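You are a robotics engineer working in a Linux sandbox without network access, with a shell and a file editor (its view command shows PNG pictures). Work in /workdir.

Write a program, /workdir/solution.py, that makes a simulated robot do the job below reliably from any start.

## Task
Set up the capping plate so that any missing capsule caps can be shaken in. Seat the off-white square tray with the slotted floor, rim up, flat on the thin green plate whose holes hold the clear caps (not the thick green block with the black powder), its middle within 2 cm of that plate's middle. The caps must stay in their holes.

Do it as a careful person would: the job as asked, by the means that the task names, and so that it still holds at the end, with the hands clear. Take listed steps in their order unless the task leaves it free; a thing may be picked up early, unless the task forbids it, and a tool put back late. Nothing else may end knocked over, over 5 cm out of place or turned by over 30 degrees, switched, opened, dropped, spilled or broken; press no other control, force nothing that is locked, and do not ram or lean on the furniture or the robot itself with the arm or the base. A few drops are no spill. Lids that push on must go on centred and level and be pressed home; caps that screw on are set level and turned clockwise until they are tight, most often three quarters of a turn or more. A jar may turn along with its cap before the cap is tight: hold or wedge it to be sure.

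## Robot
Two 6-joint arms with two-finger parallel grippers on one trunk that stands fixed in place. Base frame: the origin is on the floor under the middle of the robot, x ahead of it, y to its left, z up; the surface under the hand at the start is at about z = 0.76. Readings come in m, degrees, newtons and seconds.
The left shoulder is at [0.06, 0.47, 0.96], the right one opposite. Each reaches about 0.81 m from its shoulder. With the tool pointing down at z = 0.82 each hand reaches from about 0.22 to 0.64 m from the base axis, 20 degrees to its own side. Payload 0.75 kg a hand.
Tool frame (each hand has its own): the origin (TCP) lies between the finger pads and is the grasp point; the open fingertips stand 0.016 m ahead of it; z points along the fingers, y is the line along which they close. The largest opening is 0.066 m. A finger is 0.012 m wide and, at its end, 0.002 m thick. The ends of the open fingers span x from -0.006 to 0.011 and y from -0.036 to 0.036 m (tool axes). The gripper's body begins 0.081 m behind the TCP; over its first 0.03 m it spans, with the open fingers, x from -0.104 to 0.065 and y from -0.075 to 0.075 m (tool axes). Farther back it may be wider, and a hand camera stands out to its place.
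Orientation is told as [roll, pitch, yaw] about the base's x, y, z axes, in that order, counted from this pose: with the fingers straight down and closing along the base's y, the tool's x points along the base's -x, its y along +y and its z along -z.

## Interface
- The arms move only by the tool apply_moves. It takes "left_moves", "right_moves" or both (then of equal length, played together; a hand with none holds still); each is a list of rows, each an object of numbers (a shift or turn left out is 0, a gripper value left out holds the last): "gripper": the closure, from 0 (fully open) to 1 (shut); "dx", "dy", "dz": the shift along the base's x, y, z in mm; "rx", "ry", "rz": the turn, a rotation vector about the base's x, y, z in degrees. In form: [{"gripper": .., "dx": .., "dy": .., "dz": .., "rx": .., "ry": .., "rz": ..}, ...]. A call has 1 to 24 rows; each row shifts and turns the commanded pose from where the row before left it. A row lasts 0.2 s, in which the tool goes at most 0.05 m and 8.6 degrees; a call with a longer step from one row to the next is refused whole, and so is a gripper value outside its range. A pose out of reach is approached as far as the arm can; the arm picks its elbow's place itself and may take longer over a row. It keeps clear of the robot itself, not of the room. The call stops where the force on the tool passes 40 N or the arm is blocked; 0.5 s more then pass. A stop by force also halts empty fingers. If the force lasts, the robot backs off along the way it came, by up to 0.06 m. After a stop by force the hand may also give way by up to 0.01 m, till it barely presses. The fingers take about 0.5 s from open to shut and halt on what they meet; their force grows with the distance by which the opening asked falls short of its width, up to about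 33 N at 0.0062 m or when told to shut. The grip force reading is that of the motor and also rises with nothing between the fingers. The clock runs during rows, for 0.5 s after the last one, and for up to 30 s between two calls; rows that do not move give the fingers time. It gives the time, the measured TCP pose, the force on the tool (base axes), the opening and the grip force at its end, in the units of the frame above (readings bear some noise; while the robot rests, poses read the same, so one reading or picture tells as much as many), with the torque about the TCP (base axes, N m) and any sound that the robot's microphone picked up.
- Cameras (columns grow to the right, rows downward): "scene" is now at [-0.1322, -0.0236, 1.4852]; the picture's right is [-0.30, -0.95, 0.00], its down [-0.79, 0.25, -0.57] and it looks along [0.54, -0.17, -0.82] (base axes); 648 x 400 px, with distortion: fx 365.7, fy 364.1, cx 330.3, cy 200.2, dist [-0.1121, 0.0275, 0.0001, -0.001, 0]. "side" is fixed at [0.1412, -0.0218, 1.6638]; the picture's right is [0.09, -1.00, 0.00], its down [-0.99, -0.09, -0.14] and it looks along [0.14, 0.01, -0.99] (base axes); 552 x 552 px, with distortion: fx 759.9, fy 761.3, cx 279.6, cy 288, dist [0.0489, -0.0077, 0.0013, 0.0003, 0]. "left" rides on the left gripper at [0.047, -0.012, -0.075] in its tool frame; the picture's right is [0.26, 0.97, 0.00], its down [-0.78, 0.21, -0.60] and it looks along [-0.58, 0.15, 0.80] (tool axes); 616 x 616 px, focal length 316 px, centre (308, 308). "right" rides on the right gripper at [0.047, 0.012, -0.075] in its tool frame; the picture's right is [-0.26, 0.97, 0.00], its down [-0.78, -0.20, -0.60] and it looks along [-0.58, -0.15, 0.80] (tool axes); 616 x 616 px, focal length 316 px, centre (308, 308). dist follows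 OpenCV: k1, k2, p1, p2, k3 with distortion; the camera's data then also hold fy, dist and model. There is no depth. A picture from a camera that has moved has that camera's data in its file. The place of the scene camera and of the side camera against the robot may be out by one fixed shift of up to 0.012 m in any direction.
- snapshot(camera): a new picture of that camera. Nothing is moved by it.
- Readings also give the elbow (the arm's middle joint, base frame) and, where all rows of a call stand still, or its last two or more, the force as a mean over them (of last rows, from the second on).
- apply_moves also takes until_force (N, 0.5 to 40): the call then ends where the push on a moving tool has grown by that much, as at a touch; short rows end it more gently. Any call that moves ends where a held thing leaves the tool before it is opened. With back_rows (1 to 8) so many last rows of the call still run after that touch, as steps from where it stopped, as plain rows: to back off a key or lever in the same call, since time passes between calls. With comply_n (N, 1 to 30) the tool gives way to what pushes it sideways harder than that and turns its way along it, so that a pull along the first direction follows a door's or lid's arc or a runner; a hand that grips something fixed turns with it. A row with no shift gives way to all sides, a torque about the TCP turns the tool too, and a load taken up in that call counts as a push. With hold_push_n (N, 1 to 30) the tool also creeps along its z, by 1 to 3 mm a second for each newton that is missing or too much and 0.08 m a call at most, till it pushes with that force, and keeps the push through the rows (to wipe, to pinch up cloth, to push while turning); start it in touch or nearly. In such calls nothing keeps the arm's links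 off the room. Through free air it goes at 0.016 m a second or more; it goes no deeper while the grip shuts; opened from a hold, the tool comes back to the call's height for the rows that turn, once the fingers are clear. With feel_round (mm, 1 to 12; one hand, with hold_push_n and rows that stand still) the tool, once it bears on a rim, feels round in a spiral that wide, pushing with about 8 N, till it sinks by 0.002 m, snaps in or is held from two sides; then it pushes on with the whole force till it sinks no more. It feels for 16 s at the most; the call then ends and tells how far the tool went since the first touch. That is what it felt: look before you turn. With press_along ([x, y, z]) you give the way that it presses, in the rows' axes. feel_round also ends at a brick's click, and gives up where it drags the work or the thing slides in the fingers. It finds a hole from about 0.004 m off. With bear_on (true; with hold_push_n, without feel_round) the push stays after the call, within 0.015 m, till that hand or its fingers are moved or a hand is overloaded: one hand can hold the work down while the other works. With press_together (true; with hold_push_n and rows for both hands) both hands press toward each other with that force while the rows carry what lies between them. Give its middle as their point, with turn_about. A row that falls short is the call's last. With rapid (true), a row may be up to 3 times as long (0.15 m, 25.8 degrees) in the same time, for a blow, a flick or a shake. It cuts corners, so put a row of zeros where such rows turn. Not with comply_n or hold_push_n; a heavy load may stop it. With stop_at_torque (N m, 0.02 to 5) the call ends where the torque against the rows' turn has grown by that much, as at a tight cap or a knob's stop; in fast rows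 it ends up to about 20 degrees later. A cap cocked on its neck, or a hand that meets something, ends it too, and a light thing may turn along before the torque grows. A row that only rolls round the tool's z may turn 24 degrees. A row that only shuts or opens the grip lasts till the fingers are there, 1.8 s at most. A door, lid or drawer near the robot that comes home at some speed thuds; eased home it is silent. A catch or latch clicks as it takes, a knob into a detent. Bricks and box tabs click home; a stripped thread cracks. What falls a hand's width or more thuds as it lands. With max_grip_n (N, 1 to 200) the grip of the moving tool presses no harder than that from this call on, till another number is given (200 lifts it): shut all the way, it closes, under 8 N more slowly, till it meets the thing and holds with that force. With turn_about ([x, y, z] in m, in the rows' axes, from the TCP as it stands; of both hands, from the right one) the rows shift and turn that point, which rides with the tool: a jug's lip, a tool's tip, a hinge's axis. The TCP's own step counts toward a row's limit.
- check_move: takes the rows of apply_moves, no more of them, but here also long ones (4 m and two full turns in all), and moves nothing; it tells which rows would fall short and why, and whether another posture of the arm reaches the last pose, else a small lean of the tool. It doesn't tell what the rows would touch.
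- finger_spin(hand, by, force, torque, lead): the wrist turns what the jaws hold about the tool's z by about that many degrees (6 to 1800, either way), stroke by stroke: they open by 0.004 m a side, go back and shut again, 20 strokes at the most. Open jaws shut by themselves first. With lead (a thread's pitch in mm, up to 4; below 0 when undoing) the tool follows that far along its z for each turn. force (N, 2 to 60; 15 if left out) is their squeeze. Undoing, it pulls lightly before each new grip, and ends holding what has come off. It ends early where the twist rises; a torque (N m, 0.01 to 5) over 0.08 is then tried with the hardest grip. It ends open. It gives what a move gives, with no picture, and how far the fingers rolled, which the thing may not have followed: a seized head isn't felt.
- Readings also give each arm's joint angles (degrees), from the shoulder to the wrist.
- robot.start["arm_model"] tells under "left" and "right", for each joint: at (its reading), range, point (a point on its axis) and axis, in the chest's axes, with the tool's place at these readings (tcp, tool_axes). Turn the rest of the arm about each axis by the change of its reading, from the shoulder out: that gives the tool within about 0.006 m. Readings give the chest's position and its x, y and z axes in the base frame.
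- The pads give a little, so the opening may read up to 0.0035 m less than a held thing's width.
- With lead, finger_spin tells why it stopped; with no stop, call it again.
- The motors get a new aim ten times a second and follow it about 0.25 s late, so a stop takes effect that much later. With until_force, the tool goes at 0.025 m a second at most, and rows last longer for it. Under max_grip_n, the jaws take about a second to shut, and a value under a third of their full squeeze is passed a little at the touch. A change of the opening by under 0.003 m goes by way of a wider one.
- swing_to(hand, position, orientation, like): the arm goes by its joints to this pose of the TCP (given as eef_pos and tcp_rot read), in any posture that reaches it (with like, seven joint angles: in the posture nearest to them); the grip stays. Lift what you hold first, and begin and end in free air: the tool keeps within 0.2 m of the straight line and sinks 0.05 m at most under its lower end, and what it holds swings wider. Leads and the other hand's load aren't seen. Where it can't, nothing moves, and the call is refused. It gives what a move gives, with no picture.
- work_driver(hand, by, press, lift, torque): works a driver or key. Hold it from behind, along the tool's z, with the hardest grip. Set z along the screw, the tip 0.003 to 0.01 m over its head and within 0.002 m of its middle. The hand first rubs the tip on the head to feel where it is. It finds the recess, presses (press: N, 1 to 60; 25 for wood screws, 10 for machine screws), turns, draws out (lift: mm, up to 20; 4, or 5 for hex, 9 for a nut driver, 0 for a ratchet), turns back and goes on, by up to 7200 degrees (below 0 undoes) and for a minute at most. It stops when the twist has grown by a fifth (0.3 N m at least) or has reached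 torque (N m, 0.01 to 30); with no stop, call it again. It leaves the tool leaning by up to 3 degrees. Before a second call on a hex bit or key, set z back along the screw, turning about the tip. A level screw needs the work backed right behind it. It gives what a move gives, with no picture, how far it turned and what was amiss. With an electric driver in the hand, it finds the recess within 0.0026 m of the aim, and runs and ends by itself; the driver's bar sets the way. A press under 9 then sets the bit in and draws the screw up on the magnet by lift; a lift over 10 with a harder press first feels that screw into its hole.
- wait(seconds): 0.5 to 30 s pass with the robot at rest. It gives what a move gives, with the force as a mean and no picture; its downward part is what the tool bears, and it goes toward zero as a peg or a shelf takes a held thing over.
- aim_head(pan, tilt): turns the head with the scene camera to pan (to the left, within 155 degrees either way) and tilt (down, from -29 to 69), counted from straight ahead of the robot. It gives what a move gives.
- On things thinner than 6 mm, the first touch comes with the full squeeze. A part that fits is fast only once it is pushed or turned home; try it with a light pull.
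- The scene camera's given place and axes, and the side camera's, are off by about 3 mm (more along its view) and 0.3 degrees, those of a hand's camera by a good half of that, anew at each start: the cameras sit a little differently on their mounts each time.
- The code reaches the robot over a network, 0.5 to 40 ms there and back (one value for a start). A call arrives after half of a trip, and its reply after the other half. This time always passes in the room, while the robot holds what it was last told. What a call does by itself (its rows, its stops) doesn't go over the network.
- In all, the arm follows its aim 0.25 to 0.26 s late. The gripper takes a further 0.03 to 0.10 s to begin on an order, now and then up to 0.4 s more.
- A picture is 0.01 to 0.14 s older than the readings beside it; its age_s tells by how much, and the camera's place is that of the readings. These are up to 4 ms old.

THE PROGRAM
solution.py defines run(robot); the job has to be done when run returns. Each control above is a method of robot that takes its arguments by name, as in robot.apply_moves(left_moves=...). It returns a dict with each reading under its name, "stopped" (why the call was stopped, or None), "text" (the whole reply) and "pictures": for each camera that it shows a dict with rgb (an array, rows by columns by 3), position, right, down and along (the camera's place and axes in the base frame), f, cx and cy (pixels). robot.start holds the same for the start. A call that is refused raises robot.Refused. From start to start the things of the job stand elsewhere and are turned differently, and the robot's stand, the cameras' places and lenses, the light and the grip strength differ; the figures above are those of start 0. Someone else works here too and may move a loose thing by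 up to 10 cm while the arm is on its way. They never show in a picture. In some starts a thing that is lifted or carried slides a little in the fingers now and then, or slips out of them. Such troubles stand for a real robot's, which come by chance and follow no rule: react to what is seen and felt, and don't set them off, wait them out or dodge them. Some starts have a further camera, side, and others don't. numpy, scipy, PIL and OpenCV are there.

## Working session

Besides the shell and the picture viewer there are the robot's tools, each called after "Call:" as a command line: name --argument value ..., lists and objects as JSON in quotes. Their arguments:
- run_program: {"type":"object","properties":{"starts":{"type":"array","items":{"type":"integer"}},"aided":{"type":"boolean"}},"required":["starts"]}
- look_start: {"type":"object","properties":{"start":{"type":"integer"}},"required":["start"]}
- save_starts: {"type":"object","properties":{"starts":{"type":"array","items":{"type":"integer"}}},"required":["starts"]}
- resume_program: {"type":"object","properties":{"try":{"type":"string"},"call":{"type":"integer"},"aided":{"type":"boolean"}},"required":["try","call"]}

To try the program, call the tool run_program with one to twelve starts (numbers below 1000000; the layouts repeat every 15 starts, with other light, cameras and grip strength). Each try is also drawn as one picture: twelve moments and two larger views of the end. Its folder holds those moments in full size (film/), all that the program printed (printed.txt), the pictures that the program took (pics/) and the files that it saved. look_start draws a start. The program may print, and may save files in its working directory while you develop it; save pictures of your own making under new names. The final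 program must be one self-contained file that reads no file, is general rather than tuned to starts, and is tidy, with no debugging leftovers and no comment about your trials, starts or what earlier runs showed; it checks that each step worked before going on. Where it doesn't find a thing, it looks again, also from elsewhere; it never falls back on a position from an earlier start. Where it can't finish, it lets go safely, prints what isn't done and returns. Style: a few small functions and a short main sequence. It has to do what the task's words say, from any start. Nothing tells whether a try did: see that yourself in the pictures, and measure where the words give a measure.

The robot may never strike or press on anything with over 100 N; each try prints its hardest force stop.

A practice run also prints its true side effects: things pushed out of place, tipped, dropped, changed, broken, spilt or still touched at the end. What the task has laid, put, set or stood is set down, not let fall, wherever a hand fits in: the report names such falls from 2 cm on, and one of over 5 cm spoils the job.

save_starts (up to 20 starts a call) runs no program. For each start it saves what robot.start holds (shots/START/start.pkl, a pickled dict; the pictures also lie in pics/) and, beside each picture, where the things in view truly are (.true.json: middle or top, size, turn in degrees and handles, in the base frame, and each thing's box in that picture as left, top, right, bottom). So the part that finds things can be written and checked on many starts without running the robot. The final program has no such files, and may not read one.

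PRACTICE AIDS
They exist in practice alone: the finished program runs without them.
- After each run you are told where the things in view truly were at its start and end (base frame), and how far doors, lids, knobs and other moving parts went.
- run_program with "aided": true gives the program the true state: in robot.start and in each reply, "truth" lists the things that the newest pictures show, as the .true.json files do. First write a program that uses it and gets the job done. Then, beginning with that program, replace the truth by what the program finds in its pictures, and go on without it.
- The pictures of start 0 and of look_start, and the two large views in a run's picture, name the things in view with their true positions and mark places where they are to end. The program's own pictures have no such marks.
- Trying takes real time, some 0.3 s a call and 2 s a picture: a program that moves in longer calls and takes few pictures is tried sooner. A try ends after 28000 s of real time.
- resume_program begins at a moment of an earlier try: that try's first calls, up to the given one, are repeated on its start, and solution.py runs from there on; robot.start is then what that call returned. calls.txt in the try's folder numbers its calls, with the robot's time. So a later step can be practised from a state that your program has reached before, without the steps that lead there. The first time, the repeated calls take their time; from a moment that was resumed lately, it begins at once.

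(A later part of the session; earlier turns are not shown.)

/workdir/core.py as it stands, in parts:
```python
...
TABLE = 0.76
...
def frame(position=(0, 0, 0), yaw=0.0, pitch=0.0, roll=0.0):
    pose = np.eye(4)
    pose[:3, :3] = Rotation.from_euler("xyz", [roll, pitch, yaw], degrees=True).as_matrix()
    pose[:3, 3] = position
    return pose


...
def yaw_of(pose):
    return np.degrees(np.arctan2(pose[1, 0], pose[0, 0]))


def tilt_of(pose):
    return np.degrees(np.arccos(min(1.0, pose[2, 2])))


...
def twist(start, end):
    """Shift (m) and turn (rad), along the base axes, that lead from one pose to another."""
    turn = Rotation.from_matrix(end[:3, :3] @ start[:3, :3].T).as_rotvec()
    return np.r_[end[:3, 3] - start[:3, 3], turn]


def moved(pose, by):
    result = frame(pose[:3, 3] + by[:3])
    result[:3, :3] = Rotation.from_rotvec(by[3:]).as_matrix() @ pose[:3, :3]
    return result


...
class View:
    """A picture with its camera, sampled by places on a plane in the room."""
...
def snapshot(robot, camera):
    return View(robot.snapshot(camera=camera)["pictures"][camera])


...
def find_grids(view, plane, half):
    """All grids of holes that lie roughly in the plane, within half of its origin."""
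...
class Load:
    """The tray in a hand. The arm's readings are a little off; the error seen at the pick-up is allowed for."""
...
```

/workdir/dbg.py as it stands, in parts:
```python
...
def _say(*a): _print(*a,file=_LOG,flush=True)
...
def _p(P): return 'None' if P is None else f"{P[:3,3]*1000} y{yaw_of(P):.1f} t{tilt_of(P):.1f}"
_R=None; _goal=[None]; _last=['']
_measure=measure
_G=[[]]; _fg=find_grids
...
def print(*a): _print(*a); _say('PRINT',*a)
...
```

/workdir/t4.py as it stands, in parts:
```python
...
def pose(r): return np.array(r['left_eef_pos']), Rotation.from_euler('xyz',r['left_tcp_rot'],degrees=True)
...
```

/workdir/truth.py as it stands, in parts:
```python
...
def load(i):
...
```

View /workdir/runs/015_start107/film.png

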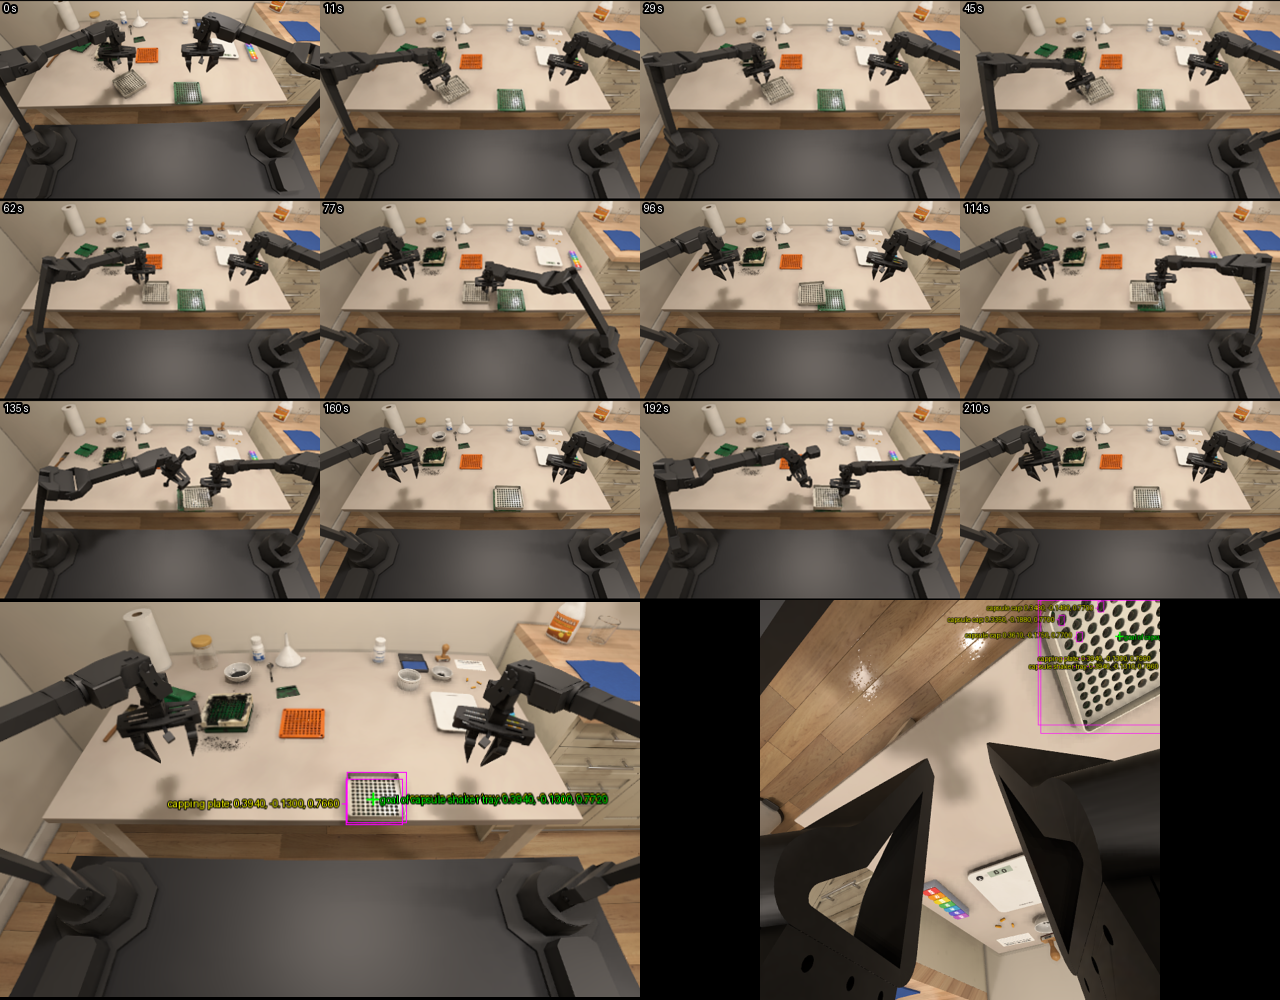

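```bash
cd /workdir && ls runs/015_start107 runs/015_start107/pics | head -150; cut -c1-230 runs/015_start107/calls.txt | head -170
```

```text
runs/015_start107:
calls.txt
film
film.png
pics
printed.txt
solution.py

runs/015_start107/pics:
000_left.json
000_left.png
000_right.json
000_right.png
000_scene.json
000_scene.png
000_side.json
000_side.png
005_scene.json
005_scene.png
009_left.json
009_left.png
011_left.json
011_left.png
029_scene.json
029_scene.png
033_left.json
033_left.png
035_left.json
035_left.png
057_scene.json
057_scene.png
061_right.json
061_right.png
063_right.json
063_right.png
085_scene.json
085_scene.png
089_right.json
089_right.png
091_right.json
091_right.png
112_left.json
112_left.png
115_left.json
115_left.png
120_left.json
120_left.png
122_left.json
122_left.png
124_left.json
124_left.png
126_left.json
126_left.png
129_left.json
129_left.png
131_left.json
131_left.png
133_left.json
133_left.png
142_scene.json
142_scene.png
145_right.json
145_right.png
147_right.json
147_right.png
161_left.json
161_left.png
166_left.json
166_left.png
168_left.json
168_left.png
171_left.json
171_left.png
173_left.json
173_left.png
175_left.json
175_left.png
180_left.json
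180_left.png
185_scene.json
185_scene.png
1 2.4 s apply_moves
2 4.7 s apply_moves
3 5.7 s aim_head
4 5.7 s snapshot
5 8.8 s apply_moves
6 11.3 s apply_moves
7 11.3 s snapshot
8 13.1 s apply_moves
9 13.1 s snapshot
10 14.5 s apply_moves
11 16.2 s apply_moves
12 17.3 s apply_moves
13 18.9 s apply_moves
14 20.1 s apply_moves
15 21.2 s apply_moves
16 22.7 s apply_moves
17 24.2 s apply_moves
18 25.3 s apply_moves
19 26.2 s apply_moves
20 27.3 s apply_moves
21 29.3 s apply_moves
22 31.8 s apply_moves
23 32.8 s aim_head
24 32.8 s snapshot
25 36.2 s apply_moves
26 38.7 s apply_moves
27 38.7 s snapshot
28 40.5 s apply_moves
29 40.5 s snapshot
30 42.0 s apply_moves
31 43.5 s apply_moves
32 44.7 s apply_moves
33 46.0 s apply_moves
34 47.1 s apply_moves
35 48.2 s apply_moves
36 49.8 s apply_moves
37 51.5 s apply_moves
38 53.2 s apply_moves
39 54.9 s apply_moves
40 56.4 s apply_moves
41 57.8 s apply_moves
42 58.7 s apply_moves
43 59.8 s apply_moves
44 61.7 s apply_moves
45 65.0 s apply_moves
46 66.0 s aim_head
47 66.0 s snapshot
48 67.6 s apply_moves
49 71.3 s apply_moves
50 71.3 s snapshot
51 73.0 s apply_moves
52 73.0 s snapshot
53 74.4 s apply_moves
54 75.9 s apply_moves
55 77.5 s apply_moves
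56 78.6 s apply_moves
57 80.1 s apply_moves
58 81.4 s apply_moves
59 82.5 s apply_moves
60 83.6 s apply_moves
61 84.9 s apply_moves
62 86.0 s apply_moves
63 87.4 s apply_moves
64 88.4 s apply_moves
65 89.3 s apply_moves
66 90.4 s apply_moves
67 92.3 s apply_moves
68 95.2 s apply_moves
69 96.2 s aim_head
70 96.2 s snapshot
71 98.8 s apply_moves
72 101.7 s apply_moves
73 101.7 s snapshot
74 103.3 s apply_moves
75 103.3 s snapshot
76 104.7 s apply_moves
77 106.2 s apply_moves
78 107.8 s apply_moves
79 108.9 s apply_moves
80 110.2 s apply_moves
81 111.7 s apply_moves
82 113.0 s apply_moves
83 114.3 s apply_moves
84 115.9 s apply_moves
85 117.2 s apply_moves
86 118.5 s apply_moves
87 119.9 s apply_moves
88 121.0 s apply_moves
89 126.4 s apply_moves
90 127.6 s apply_moves
91 128.7 s apply_moves
92 128.7 s snapshot
93 129.7 s apply_moves
94 131.6 s apply_moves
95 131.7 s snapshot
96 133.3 s apply_moves
97 134.6 s apply_moves
98 135.9 s apply_moves
99 135.9 s snapshot
100 137.7 s apply_moves
101 137.7 s snapshot
102 139.7 s apply_moves
103 139.7 s snapshot
104 141.4 s apply_moves
105 141.4 s snapshot
106 143.0 s apply_moves
107 143.0 s snapshot
108 144.6 s apply_moves
109 144.6 s snapshot
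110 146.3 s apply_moves
111 146.3 s snapshot
112 148.3 s apply_moves
113 149.2 s apply_moves
114 150.3 s apply_moves
115 152.2 s apply_moves
116 154.5 s apply_moves
117 159.1 s apply_moves
118 160.1 s aim_head
119 160.1 s snapshot
120 161.8 s apply_moves
121 164.2 s apply_moves
122 164.2 s snapshot
123 165.7 s apply_moves
124 165.7 s snapshot
125 167.2 s apply_moves
126 168.7 s apply_moves
127 170.0 s apply_moves
128 171.3 s apply_moves
129 172.6 s apply_moves
130 173.9 s apply_moves
131 175.3 s apply_moves
132 176.6 s apply_moves
133 177.5 s apply_moves
134 182.8 s apply_moves
135 183.7 s apply_moves
136 183.7 s snapshot
137 185.3 s apply_moves
138 186.6 s apply_moves
139 187.9 s apply_moves
140 189.1 s apply_moves
141 189.1 s snapshot
142 190.9 s apply_moves
143 190.9 s snapshot
144 192.5 s apply_moves
145 192.5 s snapshot
146 193.9 s apply_moves
147 193.9 s snapshot
148 195.5 s apply_moves
149 195.5 s snapshot
150 196.7 s apply_moves
151 197.8 s apply_moves
152 199.7 s apply_moves
153 202.2 s apply_moves
154 202.2 s snapshot
155 208.1 s apply_moves
156 208.8 s apply_moves
157 209.8 s aim_head
158 209.8 s snapshot
```

```bash
cd /workdir && cat t7.py | head -30; cat > t20.py <<'EOF'
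import sys, json, glob, numpy as np
from PIL import Image
from core import *
def pic(p):
    d = json.load(open(p + ".json")); d["rgb"] = np.array(Image.open(p + ".png").convert("RGB")); return d
run_ = sys.argv[1]
for f in sorted(glob.glob(run_ + "/pics/*.png")):
    p = f[:-4]
    v = View(pic(p))
    if "scene" in p or "side" in p:
        g = find_grids(v, frame((0.45, 0, TABLE + 0.01)), 0.45)
    else:
        g = find_grids(v, frame((0.4, -0.1, TABLE + 0.02)), 0.25)
    print(p.split("/")[-1], [(x.kind, np.round(x.pose[:3, 3], 4).tolist(), round(yaw_of(x.pose) % 90, 1), round(tilt_of(x.pose), 1), int(x.holes), int(x.lead)) for x in g if x.kind])
EOF
python t20.py runs/015_start107
```

```text
import sys, json, numpy as np
from PIL import Image
from core import *
def pic(run,name):
    d=json.load(open(f'runs/{run}/pics/{name}.json')); d['rgb']=np.array(Image.open(f'runs/{run}/pics/{name}.png').convert('RGB')); return d
if __name__=='__main__':
    print(json.load(open('runs/004_start8/pics/013_right.json')))
000_left [('tray', [0.4769, 0.1719, 0.7707], np.float64(37.6), np.float64(2.9), 27, 8)]
000_right [('plate', [0.3992, -0.1494, 0.7731], np.float64(89.4), np.float64(3.9), 54, 15)]
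000_scene [('plate', [0.3927, -0.1551, 0.7788], np.float64(89.2), np.float64(0.2), 100, 39), ('tray', [0.4683, 0.1805, 0.7753], np.float64(37.8), np.float64(0.4), 100, 39)]
000_side [('tray', [0.4694, 0.1808, 0.771], np.float64(38.0), np.float64(0.9), 80, 20), ('plate', [0.3943, -0.1556, 0.7702], np.float64(88.9), np.float64(2.4), 43, 6)]
005_scene [('plate', [0.3926, -0.155, 0.779], np.float64(89.0), np.float64(0.2), 100, 42), ('tray', [0.4695, 0.1809, 0.774], np.float64(37.8), np.float64(0.6), 100, 36), ('plate', [0.7456, 0.3513, 0.7901], np.float64(90.0), np.float64(1.4), 43, 1)]
009_left [('tray', [0.4732, 0.1753, 0.7728], np.float64(37.5), np.float64(2.7), 24, 2)]
011_left []
029_scene [('plate', [0.3928, -0.1552, 0.7787], np.float64(89.0), np.float64(0.2), 100, 42), ('tray', [0.4613, 0.155, 0.7763], np.float64(30.2), np.float64(0.5), 100, 33)]
033_left [('tray', [0.4665, 0.1494, 0.7724], np.float64(29.7), np.float64(2.4), 36, 2)]
035_left [('tray', [0.4622, 0.1041, 0.7712], np.float64(29.9), np.float64(2.9), 21, 0)]
057_scene [('plate', [0.3929, -0.1552, 0.7786], np.float64(89.0), np.float64(0.1), 100, 42), ('tray', [0.4447, 0.0418, 0.7752], np.float64(89.7), np.float64(0.5), 100, 30), ('plate', [0.7477, 0.3521, 0.7888], np.float64(89.9), np.float64(1.1), 41, 0)]
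061_right [('tray', [0.4441, 0.0484, 0.7724], np.float64(0.0), np.float64(1.6), 62, 11), ('plate', [0.3934, -0.1478, 0.7736], np.float64(89.3), np.float64(1.2), 73, 14)]
063_right [('tray', [0.4435, 0.0479, 0.7717], np.float64(0.1), np.float64(1.8), 53, 4), ('plate', [0.3933, -0.1492, 0.7718], np.float64(89.5), np.float64(1.8), 33, 6)]
085_scene [('plate', [0.3914, -0.1547, 0.7806], np.float64(89.1), np.float64(0.3), 74, 13), ('tray', [0.4289, -0.0489, 0.7859], np.float64(89.4), np.float64(7.4), 100, 33)]
089_right [('tray', [0.4305, -0.0436, 0.7811], np.float64(89.6), np.float64(7.2), 66, 11), ('plate', [0.3961, -0.1493, 0.7743], np.float64(88.0), np.float64(1.5), 29, 1)]
091_right [('tray', [0.4302, -0.0434, 0.78], np.float64(89.4), np.float64(7.6), 51, 5), ('plate', [0.3949, -0.149, 0.7737], np.float64(88.9), np.float64(0.8), 40, 4)]
112_left [('tray', [0.3894, -0.2387, 0.8052], np.float64(89.0), np.float64(4.0), 82, 2), ('plate', [0.3964, -0.1622, 0.7799], np.float64(89.3), np.float64(2.4), 52, 13)]
115_left [('tray', [0.3854, -0.2404, 0.8078], np.float64(88.4), np.float64(4.2), 79, 1), ('plate', [0.3944, -0.1665, 0.779], np.float64(88.5), np.float64(2.8), 53, 15)]
120_left [('tray', [0.3879, -0.1658, 0.7981], np.float64(88.1), np.float64(6.3), 100, 32)]
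122_left [('tray', [0.3933, -0.1646, 0.8008], np.float64(87.9), np.float64(8.5), 100, 33)]
124_left [('tray', [0.393, -0.1626, 0.7959], np.float64(88.1), np.float64(4.1), 100, 34)]
126_left [('tray', [0.3924, -0.1648, 0.795], np.float64(88.4), np.float64(4.0), 100, 31)]
129_left [('tray', [0.3946, -0.1658, 0.7958], np.float64(88.3), np.float64(3.8), 100, 32)]
131_left [('tray', [0.3946, -0.1674, 0.7957], np.float64(88.4), np.float64(3.8), 100, 36)]
133_left [('tray', [0.3929, -0.1656, 0.795], np.float64(87.8), np.float64(3.7), 100, 34)]
142_scene [('tray', [0.394, -0.1399, 0.7915], np.float64(89.1), np.float64(0.2), 100, 32), ('plate', [0.74, 0.3491, 0.795], np.float64(0.2), np.float64(1.0), 41, 1)]
145_right [('tray', [0.3956, -0.1353, 0.787], np.float64(89.4), np.float64(1.5), 56, 9)]
147_right [('tray', [0.3948, -0.1355, 0.7866], np.float64(89.5), np.float64(1.7), 52, 5)]
161_left [('tray', [0.3836, -0.2502, 0.8193], np.float64(88.5), np.float64(2.9), 57, 0), ('plate', [0.3965, -0.1387, 0.7812], np.float64(88.8), np.float64(2.2), 75, 20)]
166_left [('tray', [0.3853, -0.1567, 0.8171], np.float64(89.1), np.float64(3.1), 100, 30)]
168_left [('tray', [0.3948, -0.14, 0.8066], np.float64(89.0), np.float64(2.9), 100, 29)]
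171_left [('tray', [0.3956, -0.1384, 0.7995], np.float64(88.7), np.float64(2.0), 100, 30)]
173_left [('tray', [0.3967, -0.1397, 0.7987], np.float64(88.8), np.float64(2.0), 100, 30)]
175_left [('tray', [0.3967, -0.1401, 0.7908], np.float64(88.9), np.float64(2.2), 100, 27)]
180_left [('tray', [0.397, -0.1406, 0.7893], np.float64(89.0), np.float64(2.6), 100, 33)]
185_scene [('tray', [0.3921, -0.1328, 0.788], np.float64(88.9), np.float64(0.4), 100, 32), ('plate', [0.8513, 0.3446, 0.7783], np.float64(1.4), np.float64(4.0), 21, 0), ('plate', [0.7383, 0.3485, 0.7964], np.float64(0.7), np.float64(1.1), 47, 1)]
```

```bash
cd /workdir && python - <<'EOF'
from PIL import Image
names=["115_left","120_left","122_left","124_left","133_left","161_left"]
ims=[Image.open(f"runs/015_start107/pics/{n}.png").convert("RGB") for n in names]
W=Image.new("RGB",(616*3,616*2))
for k,i in enumerate(ims): W.paste(i,(616*(k%3),616*(k//3)))
W.save("m107.png")
EOF
cat dbg.py; ls runs/015_start107/film
```

```text
# ================================================================ development wrapper
np.set_printoptions(precision=1, suppress=True, linewidth=200)
_LOG=open('log.txt','w')
_print=print
def _say(*a): _print(*a,file=_LOG,flush=True)
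class _Robot:
    def __init__(s, r): s.r=r; s.start=r.start; s.Refused=r.Refused; s.truth={}; s.caps=[]; s.n=0; s.t=0; s.last=r.start; s.note(r.start)
    def note(s, rep):
        T=rep.get('truth') or []
        for t in T:
            if t['name'] in ('capsule shaker tray','capping plate face'): s.truth[t['name'][:7]]=t
        caps=[t for t in T if t['name']=='capsule cap']
        if caps: s.caps=caps
        s.t=rep.get('t',s.t)
    def __getattr__(s, name):
        f=getattr(s.r,name)
        def g(**kw):
            rep=f(**kw); s.n+=1; s.note(rep)
            if name=='apply_moves':
                s.last=rep
                if rep['stopped']: _say('   STOP',s.n,rep['stopped']); print('STOP',s.n,rep['stopped'][:100])
                for l in rep['text'].split('\n'):
                    if not l.startswith(('t:','left','right','chest','head')) and not rep['stopped']: _say('   TEXT',s.n,l[:200])
            return rep
        return g
    def tr(s):
        if len(s.truth)<2: return ''
        t,p=s.truth['capsule'],s.truth['capping']
        return f"| T {t['centre']} t{t['tilt']} rel {(np.array(t['centre'])-p['top']-[0,0,0.014])*1000} y{(t['yaw']-p['yaw']+45)%90-45:.0f} P{p['top'][:2]} c{max([c['tilt'] for c in s.caps] or [-1])}"
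def _p(P): return 'None' if P is None else f"{P[:3,3]*1000} y{yaw_of(P):.1f} t{tilt_of(P):.1f}"
_R=None; _goal=[None]; _last=['']
_measure=measure
_G=[[]]; _fg=find_grids
def find_grids(*a):
    _G[0]=_fg(*a); return _G[0]
def measure(view,kind,guess):
    P=_measure(view,kind,guess); kind2=kind+str([(g.kind,int(g.holes),int(g.lead)) for g in _G[0]])
    if kind=='plate' and P is not None: _goal[0]=P@up(FACE['tray'])
    extra=''
    if kind=='tray' and P is not None and _goal[0] is not None:
        o=inv(_goal[0])@P; extra=_last[0]=f"OFF {_goal[0][:3,:3]@o[:3,3]*1000} y{yaw_of(o):.1f} t{tilt_of(o):.1f}"
    _say(f"[{_R.n} {_R.t}] {kind2}",extra or _p(P),_R.tr()); return P
_step=Arm.step; _D=[]
def _st(self,target,*a,**k):
    s0,b0,e0=self.slack.copy(),self.band(),twist(self.pose,target); f0=np.linalg.pinv(self.jacobian(),0.01)@e0; fr=self.friction.copy()
    _step(self,target,*a,**k); e=twist(target,self.pose)
    _D.append((self.side,norm(e0[:3]),norm(self.pose[:2,3]-self.shoulder[:2]),self.holding(),fr,*np.degrees([s0,b0,f0,np.linalg.pinv(self.jacobian(),0.01)@e])))
    _say(f"[{_R.n} {_R.t}]     step {self.side} {self.pose[:3,3]*1000} err {e[:3]*1000} {np.degrees(e[3:])} w{self.opening} r{self.reach(target):.3f} j{self.angles[6]:.0f}")
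Arm.step=_st
def _wrap(name,show,owner=None,loud=False):
    f=getattr(owner,name) if owner else globals()[name]
    def g(*a,**k):
        r=f(*a,**k); line=f"[{_R.n} {_R.t}] {name} {show(a,r)} {_R.tr()}"; _say(line)
        if loud: print(line)
        return r
    if owner: setattr(owner,name,g)
    else: globals()[name]=g
_wrap('survey',lambda a,r:(_goal.__setitem__(0,None),_p(r[0].pose),_p(r[1]))[1:])
_wrap('pick_up',lambda a,r:(a[0].side,'lean',a[1],a[0].opening,r.error[:3]*1000,np.degrees(r.error[3:])))
_wrap('set_down',lambda a,r:'',Load)
_wrap('carry',lambda a,r:_p(a[1]),Load)
_wrap('seat',lambda a,r:(int(r),_last[0]),loud=True)
_wrap('green_around',lambda a,r:r)
def print(*a): _print(*a); _say('PRINT',*a)
_run=run
def run(robot):
    global _R
    _R=_Robot(robot); _run(_R); _say('END',_R.n,_R.t,_R.tr()); import pickle; pickle.dump(_D,open('steps.pkl','wb'))
00_0s.png
01_11s.png
02_29s.png
03_45s.png
04_62s.png
05_77s.png
06_96s.png
07_114s.png
08_135s.png
09_160s.png
10_192s.png
11_210s.png
```

View /workdir/m107.png

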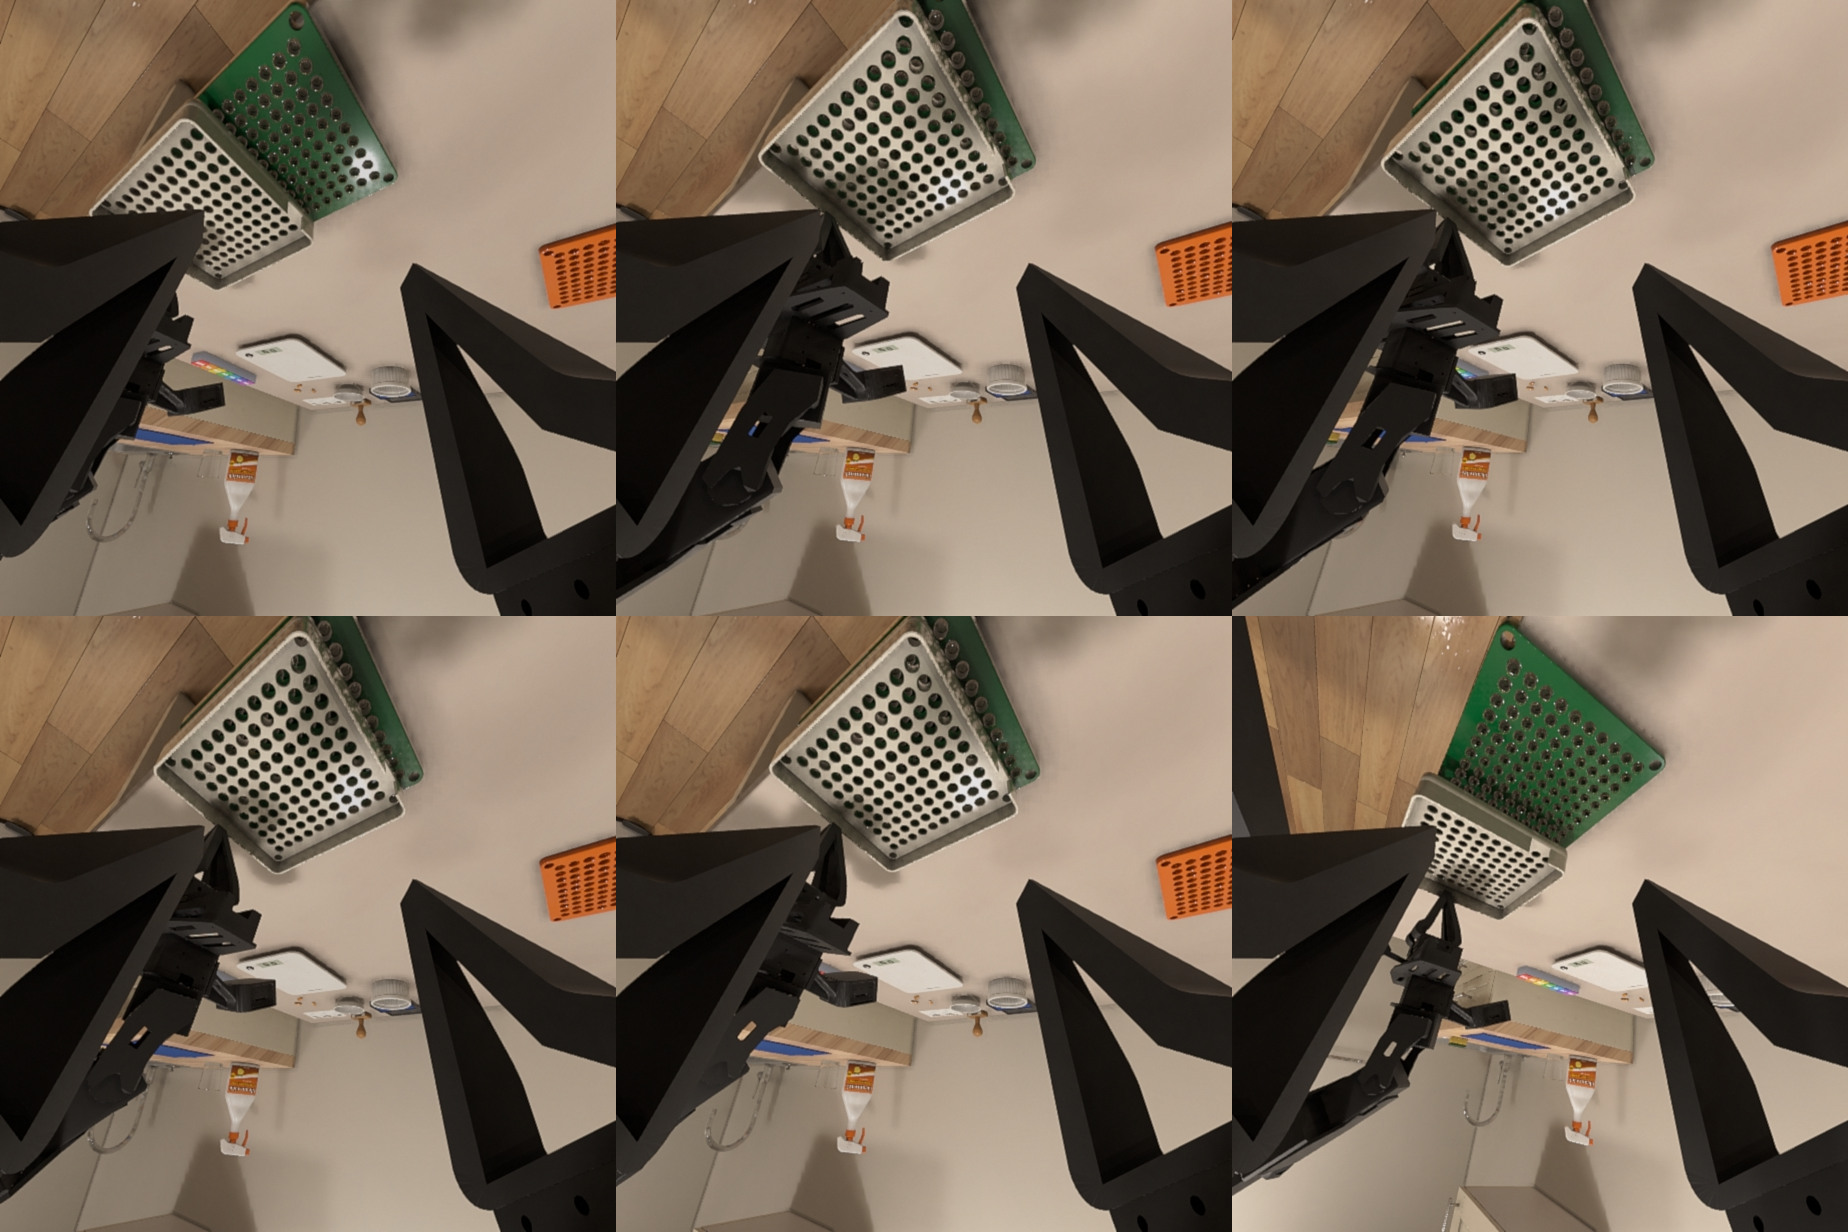

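```bash
cd /workdir && cp core.py core_v3.py && cat > exp_slide.py <<'EOF'

_chk=Load.check; _pick=pick_up; _L=[None]
def _look(load,tag):
    rep=_R.snapshot(camera='scene'); v=View(rep['pictures']['scene'])
    T=[t for t in rep.get('truth') or [] if t['name']=='capsule shaker tray']
    exp=moved(load.arm.pose,-load.error)@inv(load.grip)
    P=_measure(v,'tray',exp)
    s=f"[{_R.n} {_R.t}] LOOK {tag} w{load.arm.opening} F{_R.last[load.arm.side+'_grip_force']} exp {_p(exp)}"
    if T: s+=f" | true-exp {(np.array(T[0]['centre'])-[0,0,0.004]-exp[:3,3])*1000} t{T[0]['tilt']}"
    if P is not None:
        d=twist(exp,P); s+=f" | seen-exp {d[:3]*1000} {np.degrees(d[3:])} t{tilt_of(P):.1f} {[(int(g.holes),int(g.lead)) for g in _G[0] if g.kind=='tray']}"
    else: s+=f" | unseen {[(g.kind,int(g.holes),int(g.lead)) for g in _G[0]]}"
    _say(s)
def _c(self):
    _look(self,'check'); _chk(self)
Load.check=_c
def pick_up(*a):
    l=_pick(*a); _look(l,'picked'); return l
EOF
cat core.py dbg.py exp_slide.py > solution.py
```

```text
(no output)
```

Call:
run_program --starts '[107,111,112]' --aided true

```text
start 107: the program ran to its end; ended at 104 s after 96 calls; force stops 0; side effects: none; picture: runs/016_start107/film.png
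truly, at the start (base frame, m): capsule shaker tray middle [0.47, 0.183, 0.774], turned -142.0 degrees; capping plate face top [0.395, -0.153, 0.772], turned -91.0 degrees; capsule cap middle [0.337, -0.12, 0.77], turned 2.0 degrees; capsule cap middle [0.363, -0.146, 0.77], turned -95.0 degrees; capsule cap middle [0.337, -0.094, 0.77], turned -170.0 degrees; capping plate middle [0.395, -0.153, 0.766], turned -91.0 degrees; middle plate middle [0.727, 0.086, 0.764], turned -91.0 degrees
truly, at the end (base frame, m): capsule shaker tray middle [0.396, -0.152, 0.786], turned 179.0 degrees; capping plate face top [0.396, -0.152, 0.772], turned -91.0 degrees; capsule cap middle [0.337, -0.184, 0.77], turned -51.0 degrees; capping plate middle [0.396, -0.152, 0.766], turned -91.0 degrees; capsule cap middle [0.351, -0.094, 0.77], turned 35.0 degrees
truly, parts that move: sprung hole plate slides from 0 (shut) to 14 (open) mm: -0 at the start, -0 to -0 on the way, -0 at the end
[92 96.9] seat (2, 'OFF [1.6 1.  0.1] y0.1 t0.9') | T [0.396, -0.152, 0.786] t0 rel [0. 0. 0.] y0 P[0.396, -0.152] c11
The tray is seated on the capping plate.

start 111: the program ran to its end; ended at 124 s after 112 calls; force stops 0; side effects: none; picture: runs/016_start111/film.png
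truly, at the start (base frame, m): capsule shaker tray middle [0.372, 0.09, 0.774], turned 5.0 degrees; capping plate face top [0.372, -0.149, 0.772], turned 112.0 degrees; capsule cap middle [0.371, -0.199, 0.77], turned -116.0 degrees; capsule cap middle [0.366, -0.186, 0.77], turned 165.0 degrees; capsule cap middle [0.359, -0.203, 0.77], turned 52.0 degrees; capsule cap middle [0.383, -0.194, 0.77], turned 42.0 degrees; capsule cap middle [0.378, -0.182, 0.77], turned 37.0 degrees; capsule cap middle [0.364, -0.215, 0.77], turned -31.0 degrees; capsule cap middle [0.388, -0.206, 0.77], turned -25.0 degrees; capsule cap middle [0.361, -0.174, 0.77], turned -139.0 degrees; capsule cap middle [0.347, -0.208, 0.77], turned -102.0 degrees; capsule cap middle [0.373, -0.17, 0.77], turned -30.0 degrees; capsule cap middle [0.4, -0.201, 0.77], turned -17.0 degrees; capsule cap middle [0.385, -0.165, 0.77], turned -161.0 degrees; capsule cap middle [0.344, -0.167, 0.77], turned -26.0 degrees; capsule cap middle [0.368, -0.157, 0.77], turned 70.0 degrees
truly, at the end (base frame, m): capsule shaker tray middle [0.372, -0.149, 0.787], turned 22.0 degrees; capping plate face top [0.372, -0.149, 0.772], turned 112.0 degrees; capsule cap middle [0.332, -0.172, 0.77], turned 1.0 degrees; capsule cap middle [0.369, -0.157, 0.77], turned 70.0 degrees; capping plate middle [0.372, -0.149, 0.766], turned 112.0 degrees; sprung hole plate middle [0.66, 0.3, 0.793], slid to -0.0 (shut 0.0, open 0.014); powder guard frame middle [0.66, 0.3, 0.802], turned -90.0 degrees; body plate middle [0.66, 0.3, 0.784], turned -90.0 degrees; kitchen scale tare button middle [0.6, -0.569, 0.779], slid to -0.0 (shut 0.0, open 0.002)
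truly, parts that move: sprung hole plate slides from 0 (shut) to 14 (open) mm: -0 at the start, -0 to -0 on the way, -0 at the end; kitchen scale tare button slides from 0 (shut) to 2 (open) mm: -0 at the start, -0 to -0 on the way, -0 at the end
STOP 24 stopped in row 3 (right hand): the held thing left the tool; the commanded pose is now the measured 
Looking again: the right hand was stopped: stopped in row 3 (right hand): the held thing left the tool; the commanded pose is now the measured one
STOP 47 stopped in row 3 (right hand): the held thing left the tool; the commanded pose is now the measured 
Looking again: the right hand was stopped: stopped in row 3 (right hand): the held thing left the tool; the commanded pose is now the measured one
[108 116.7] seat (2, 'OFF [-0.6  0.4  0.5] y-0.4 t0.6') | T [0.372, -0.149, 0.787] t1 rel [0. 0. 1.] y0 P[0.372, -0.149] c7
The tray is seated on the capping plate.

start 112: the program ran to its end; ended at 222 s after 206 calls; force stops 0; side effects: cap plate was pushed out of place; picture: runs/016_start112/film.png
truly, at the start (base frame, m): capsule shaker tray middle [0.396, 0.197, 0.774], turned 108.0 degrees; capping plate face top [0.444, -0.077, 0.772], turned 125.0 degrees; capsule cap middle [0.363, -0.062, 0.77], turned 162.0 degrees; capsule cap middle [0.377, -0.083, 0.77], turned 44.0 degrees; capsule cap middle [0.385, -0.094, 0.77], turned -111.0 degrees; capsule cap middle [0.381, -0.065, 0.77], turned -22.0 degrees; capsule cap middle [0.373, -0.055, 0.77], turned -165.0 degrees; capsule cap middle [0.388, -0.076, 0.77], turned 65.0 degrees; capsule cap middle [0.396, -0.087, 0.77], turned 17.0 degrees; capsule cap middle [0.392, -0.058, 0.77], turned 128.0 degrees; capsule cap middle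 [0.384, -0.047, 0.77], turned 145.0 degrees; capsule cap middle [0.399, -0.069, 0.77], turned 47.0 degrees; capsule cap middle [0.403, -0.097, 0.77], turned -158.0 degrees; capsule cap middle [0.402, -0.051, 0.77], turned 50.0 degrees; capsule cap middle [0.395, -0.04, 0.77], turned -14.0 degrees; capsule cap middle [0.41, -0.061, 0.77], turned 5.0 degrees
truly, at the end (base frame, m): capsule shaker tray middle [0.438, -0.019, 0.787], turned 131.0 degrees; capping plate face top [0.437, -0.019, 0.772], turned 130.0 degrees; kitchen scale tare button middle [0.6, -0.469, 0.779], slid to -0.0 (shut 0.0, open 0.002); sprung hole plate middle [0.66, 0.4, 0.793], slid to -0.0 (shut 0.0, open 0.014); powder guard frame middle [0.66, 0.4, 0.802], turned -90.0 degrees; capping plate middle [0.437, -0.019, 0.766], turned 130.0 degrees; body plate middle [0.66, 0.4, 0.784], turned -90.0 degrees; middle plate middle [0.627, 0.136, 0.764], turned -91.0 degrees; pill box's Monday lid middle [0.572, -0.604, 0.784], turned to -0.0 degrees (shut 0.0, open 125.0); kitchen scale middle [0.69, -0.42, 0.769], turned -94.0 degrees
truly, parts that move: sprung hole plate slides from 0 (shut) to 14 (open) mm: -0 at the start, -0 to -0 on the way, -0 at the end; kitchen scale tare button slides from 0 (shut) to 2 (open) mm: -0 at the start, -0 to -0 on the way, -0 at the end; pill box's Monday lid turns from 0 (shut) to 125 (open) degrees: -0 at the start, -0 to -0 on the way, -0 at the end
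[115 116.5] seat (0, 'OFF [ 1.8 -1.3  3.1] y0.0 t10.4') | T [0.445, -0.095, 0.789] t11 rel [  8. -76.   3.] y-7 P[0.437, -0.019] c8
STOP 137 stopped in row 3 (right hand): the held thing left the tool; the commanded pose is now the measured 
Looking again: the right hand was stopped: stopped in row 3 (right hand): the held thing left the tool; the commanded pose is now the measured one
[202 214.5] seat (2, 'OFF [ 0.6 -0.   0.9] y0.2 t0.8') | T [0.438, -0.019, 0.787] t1 rel [1. 0. 1.] y1 P[0.437, -0.019] c6
The tray is seated on the capping plate.
```

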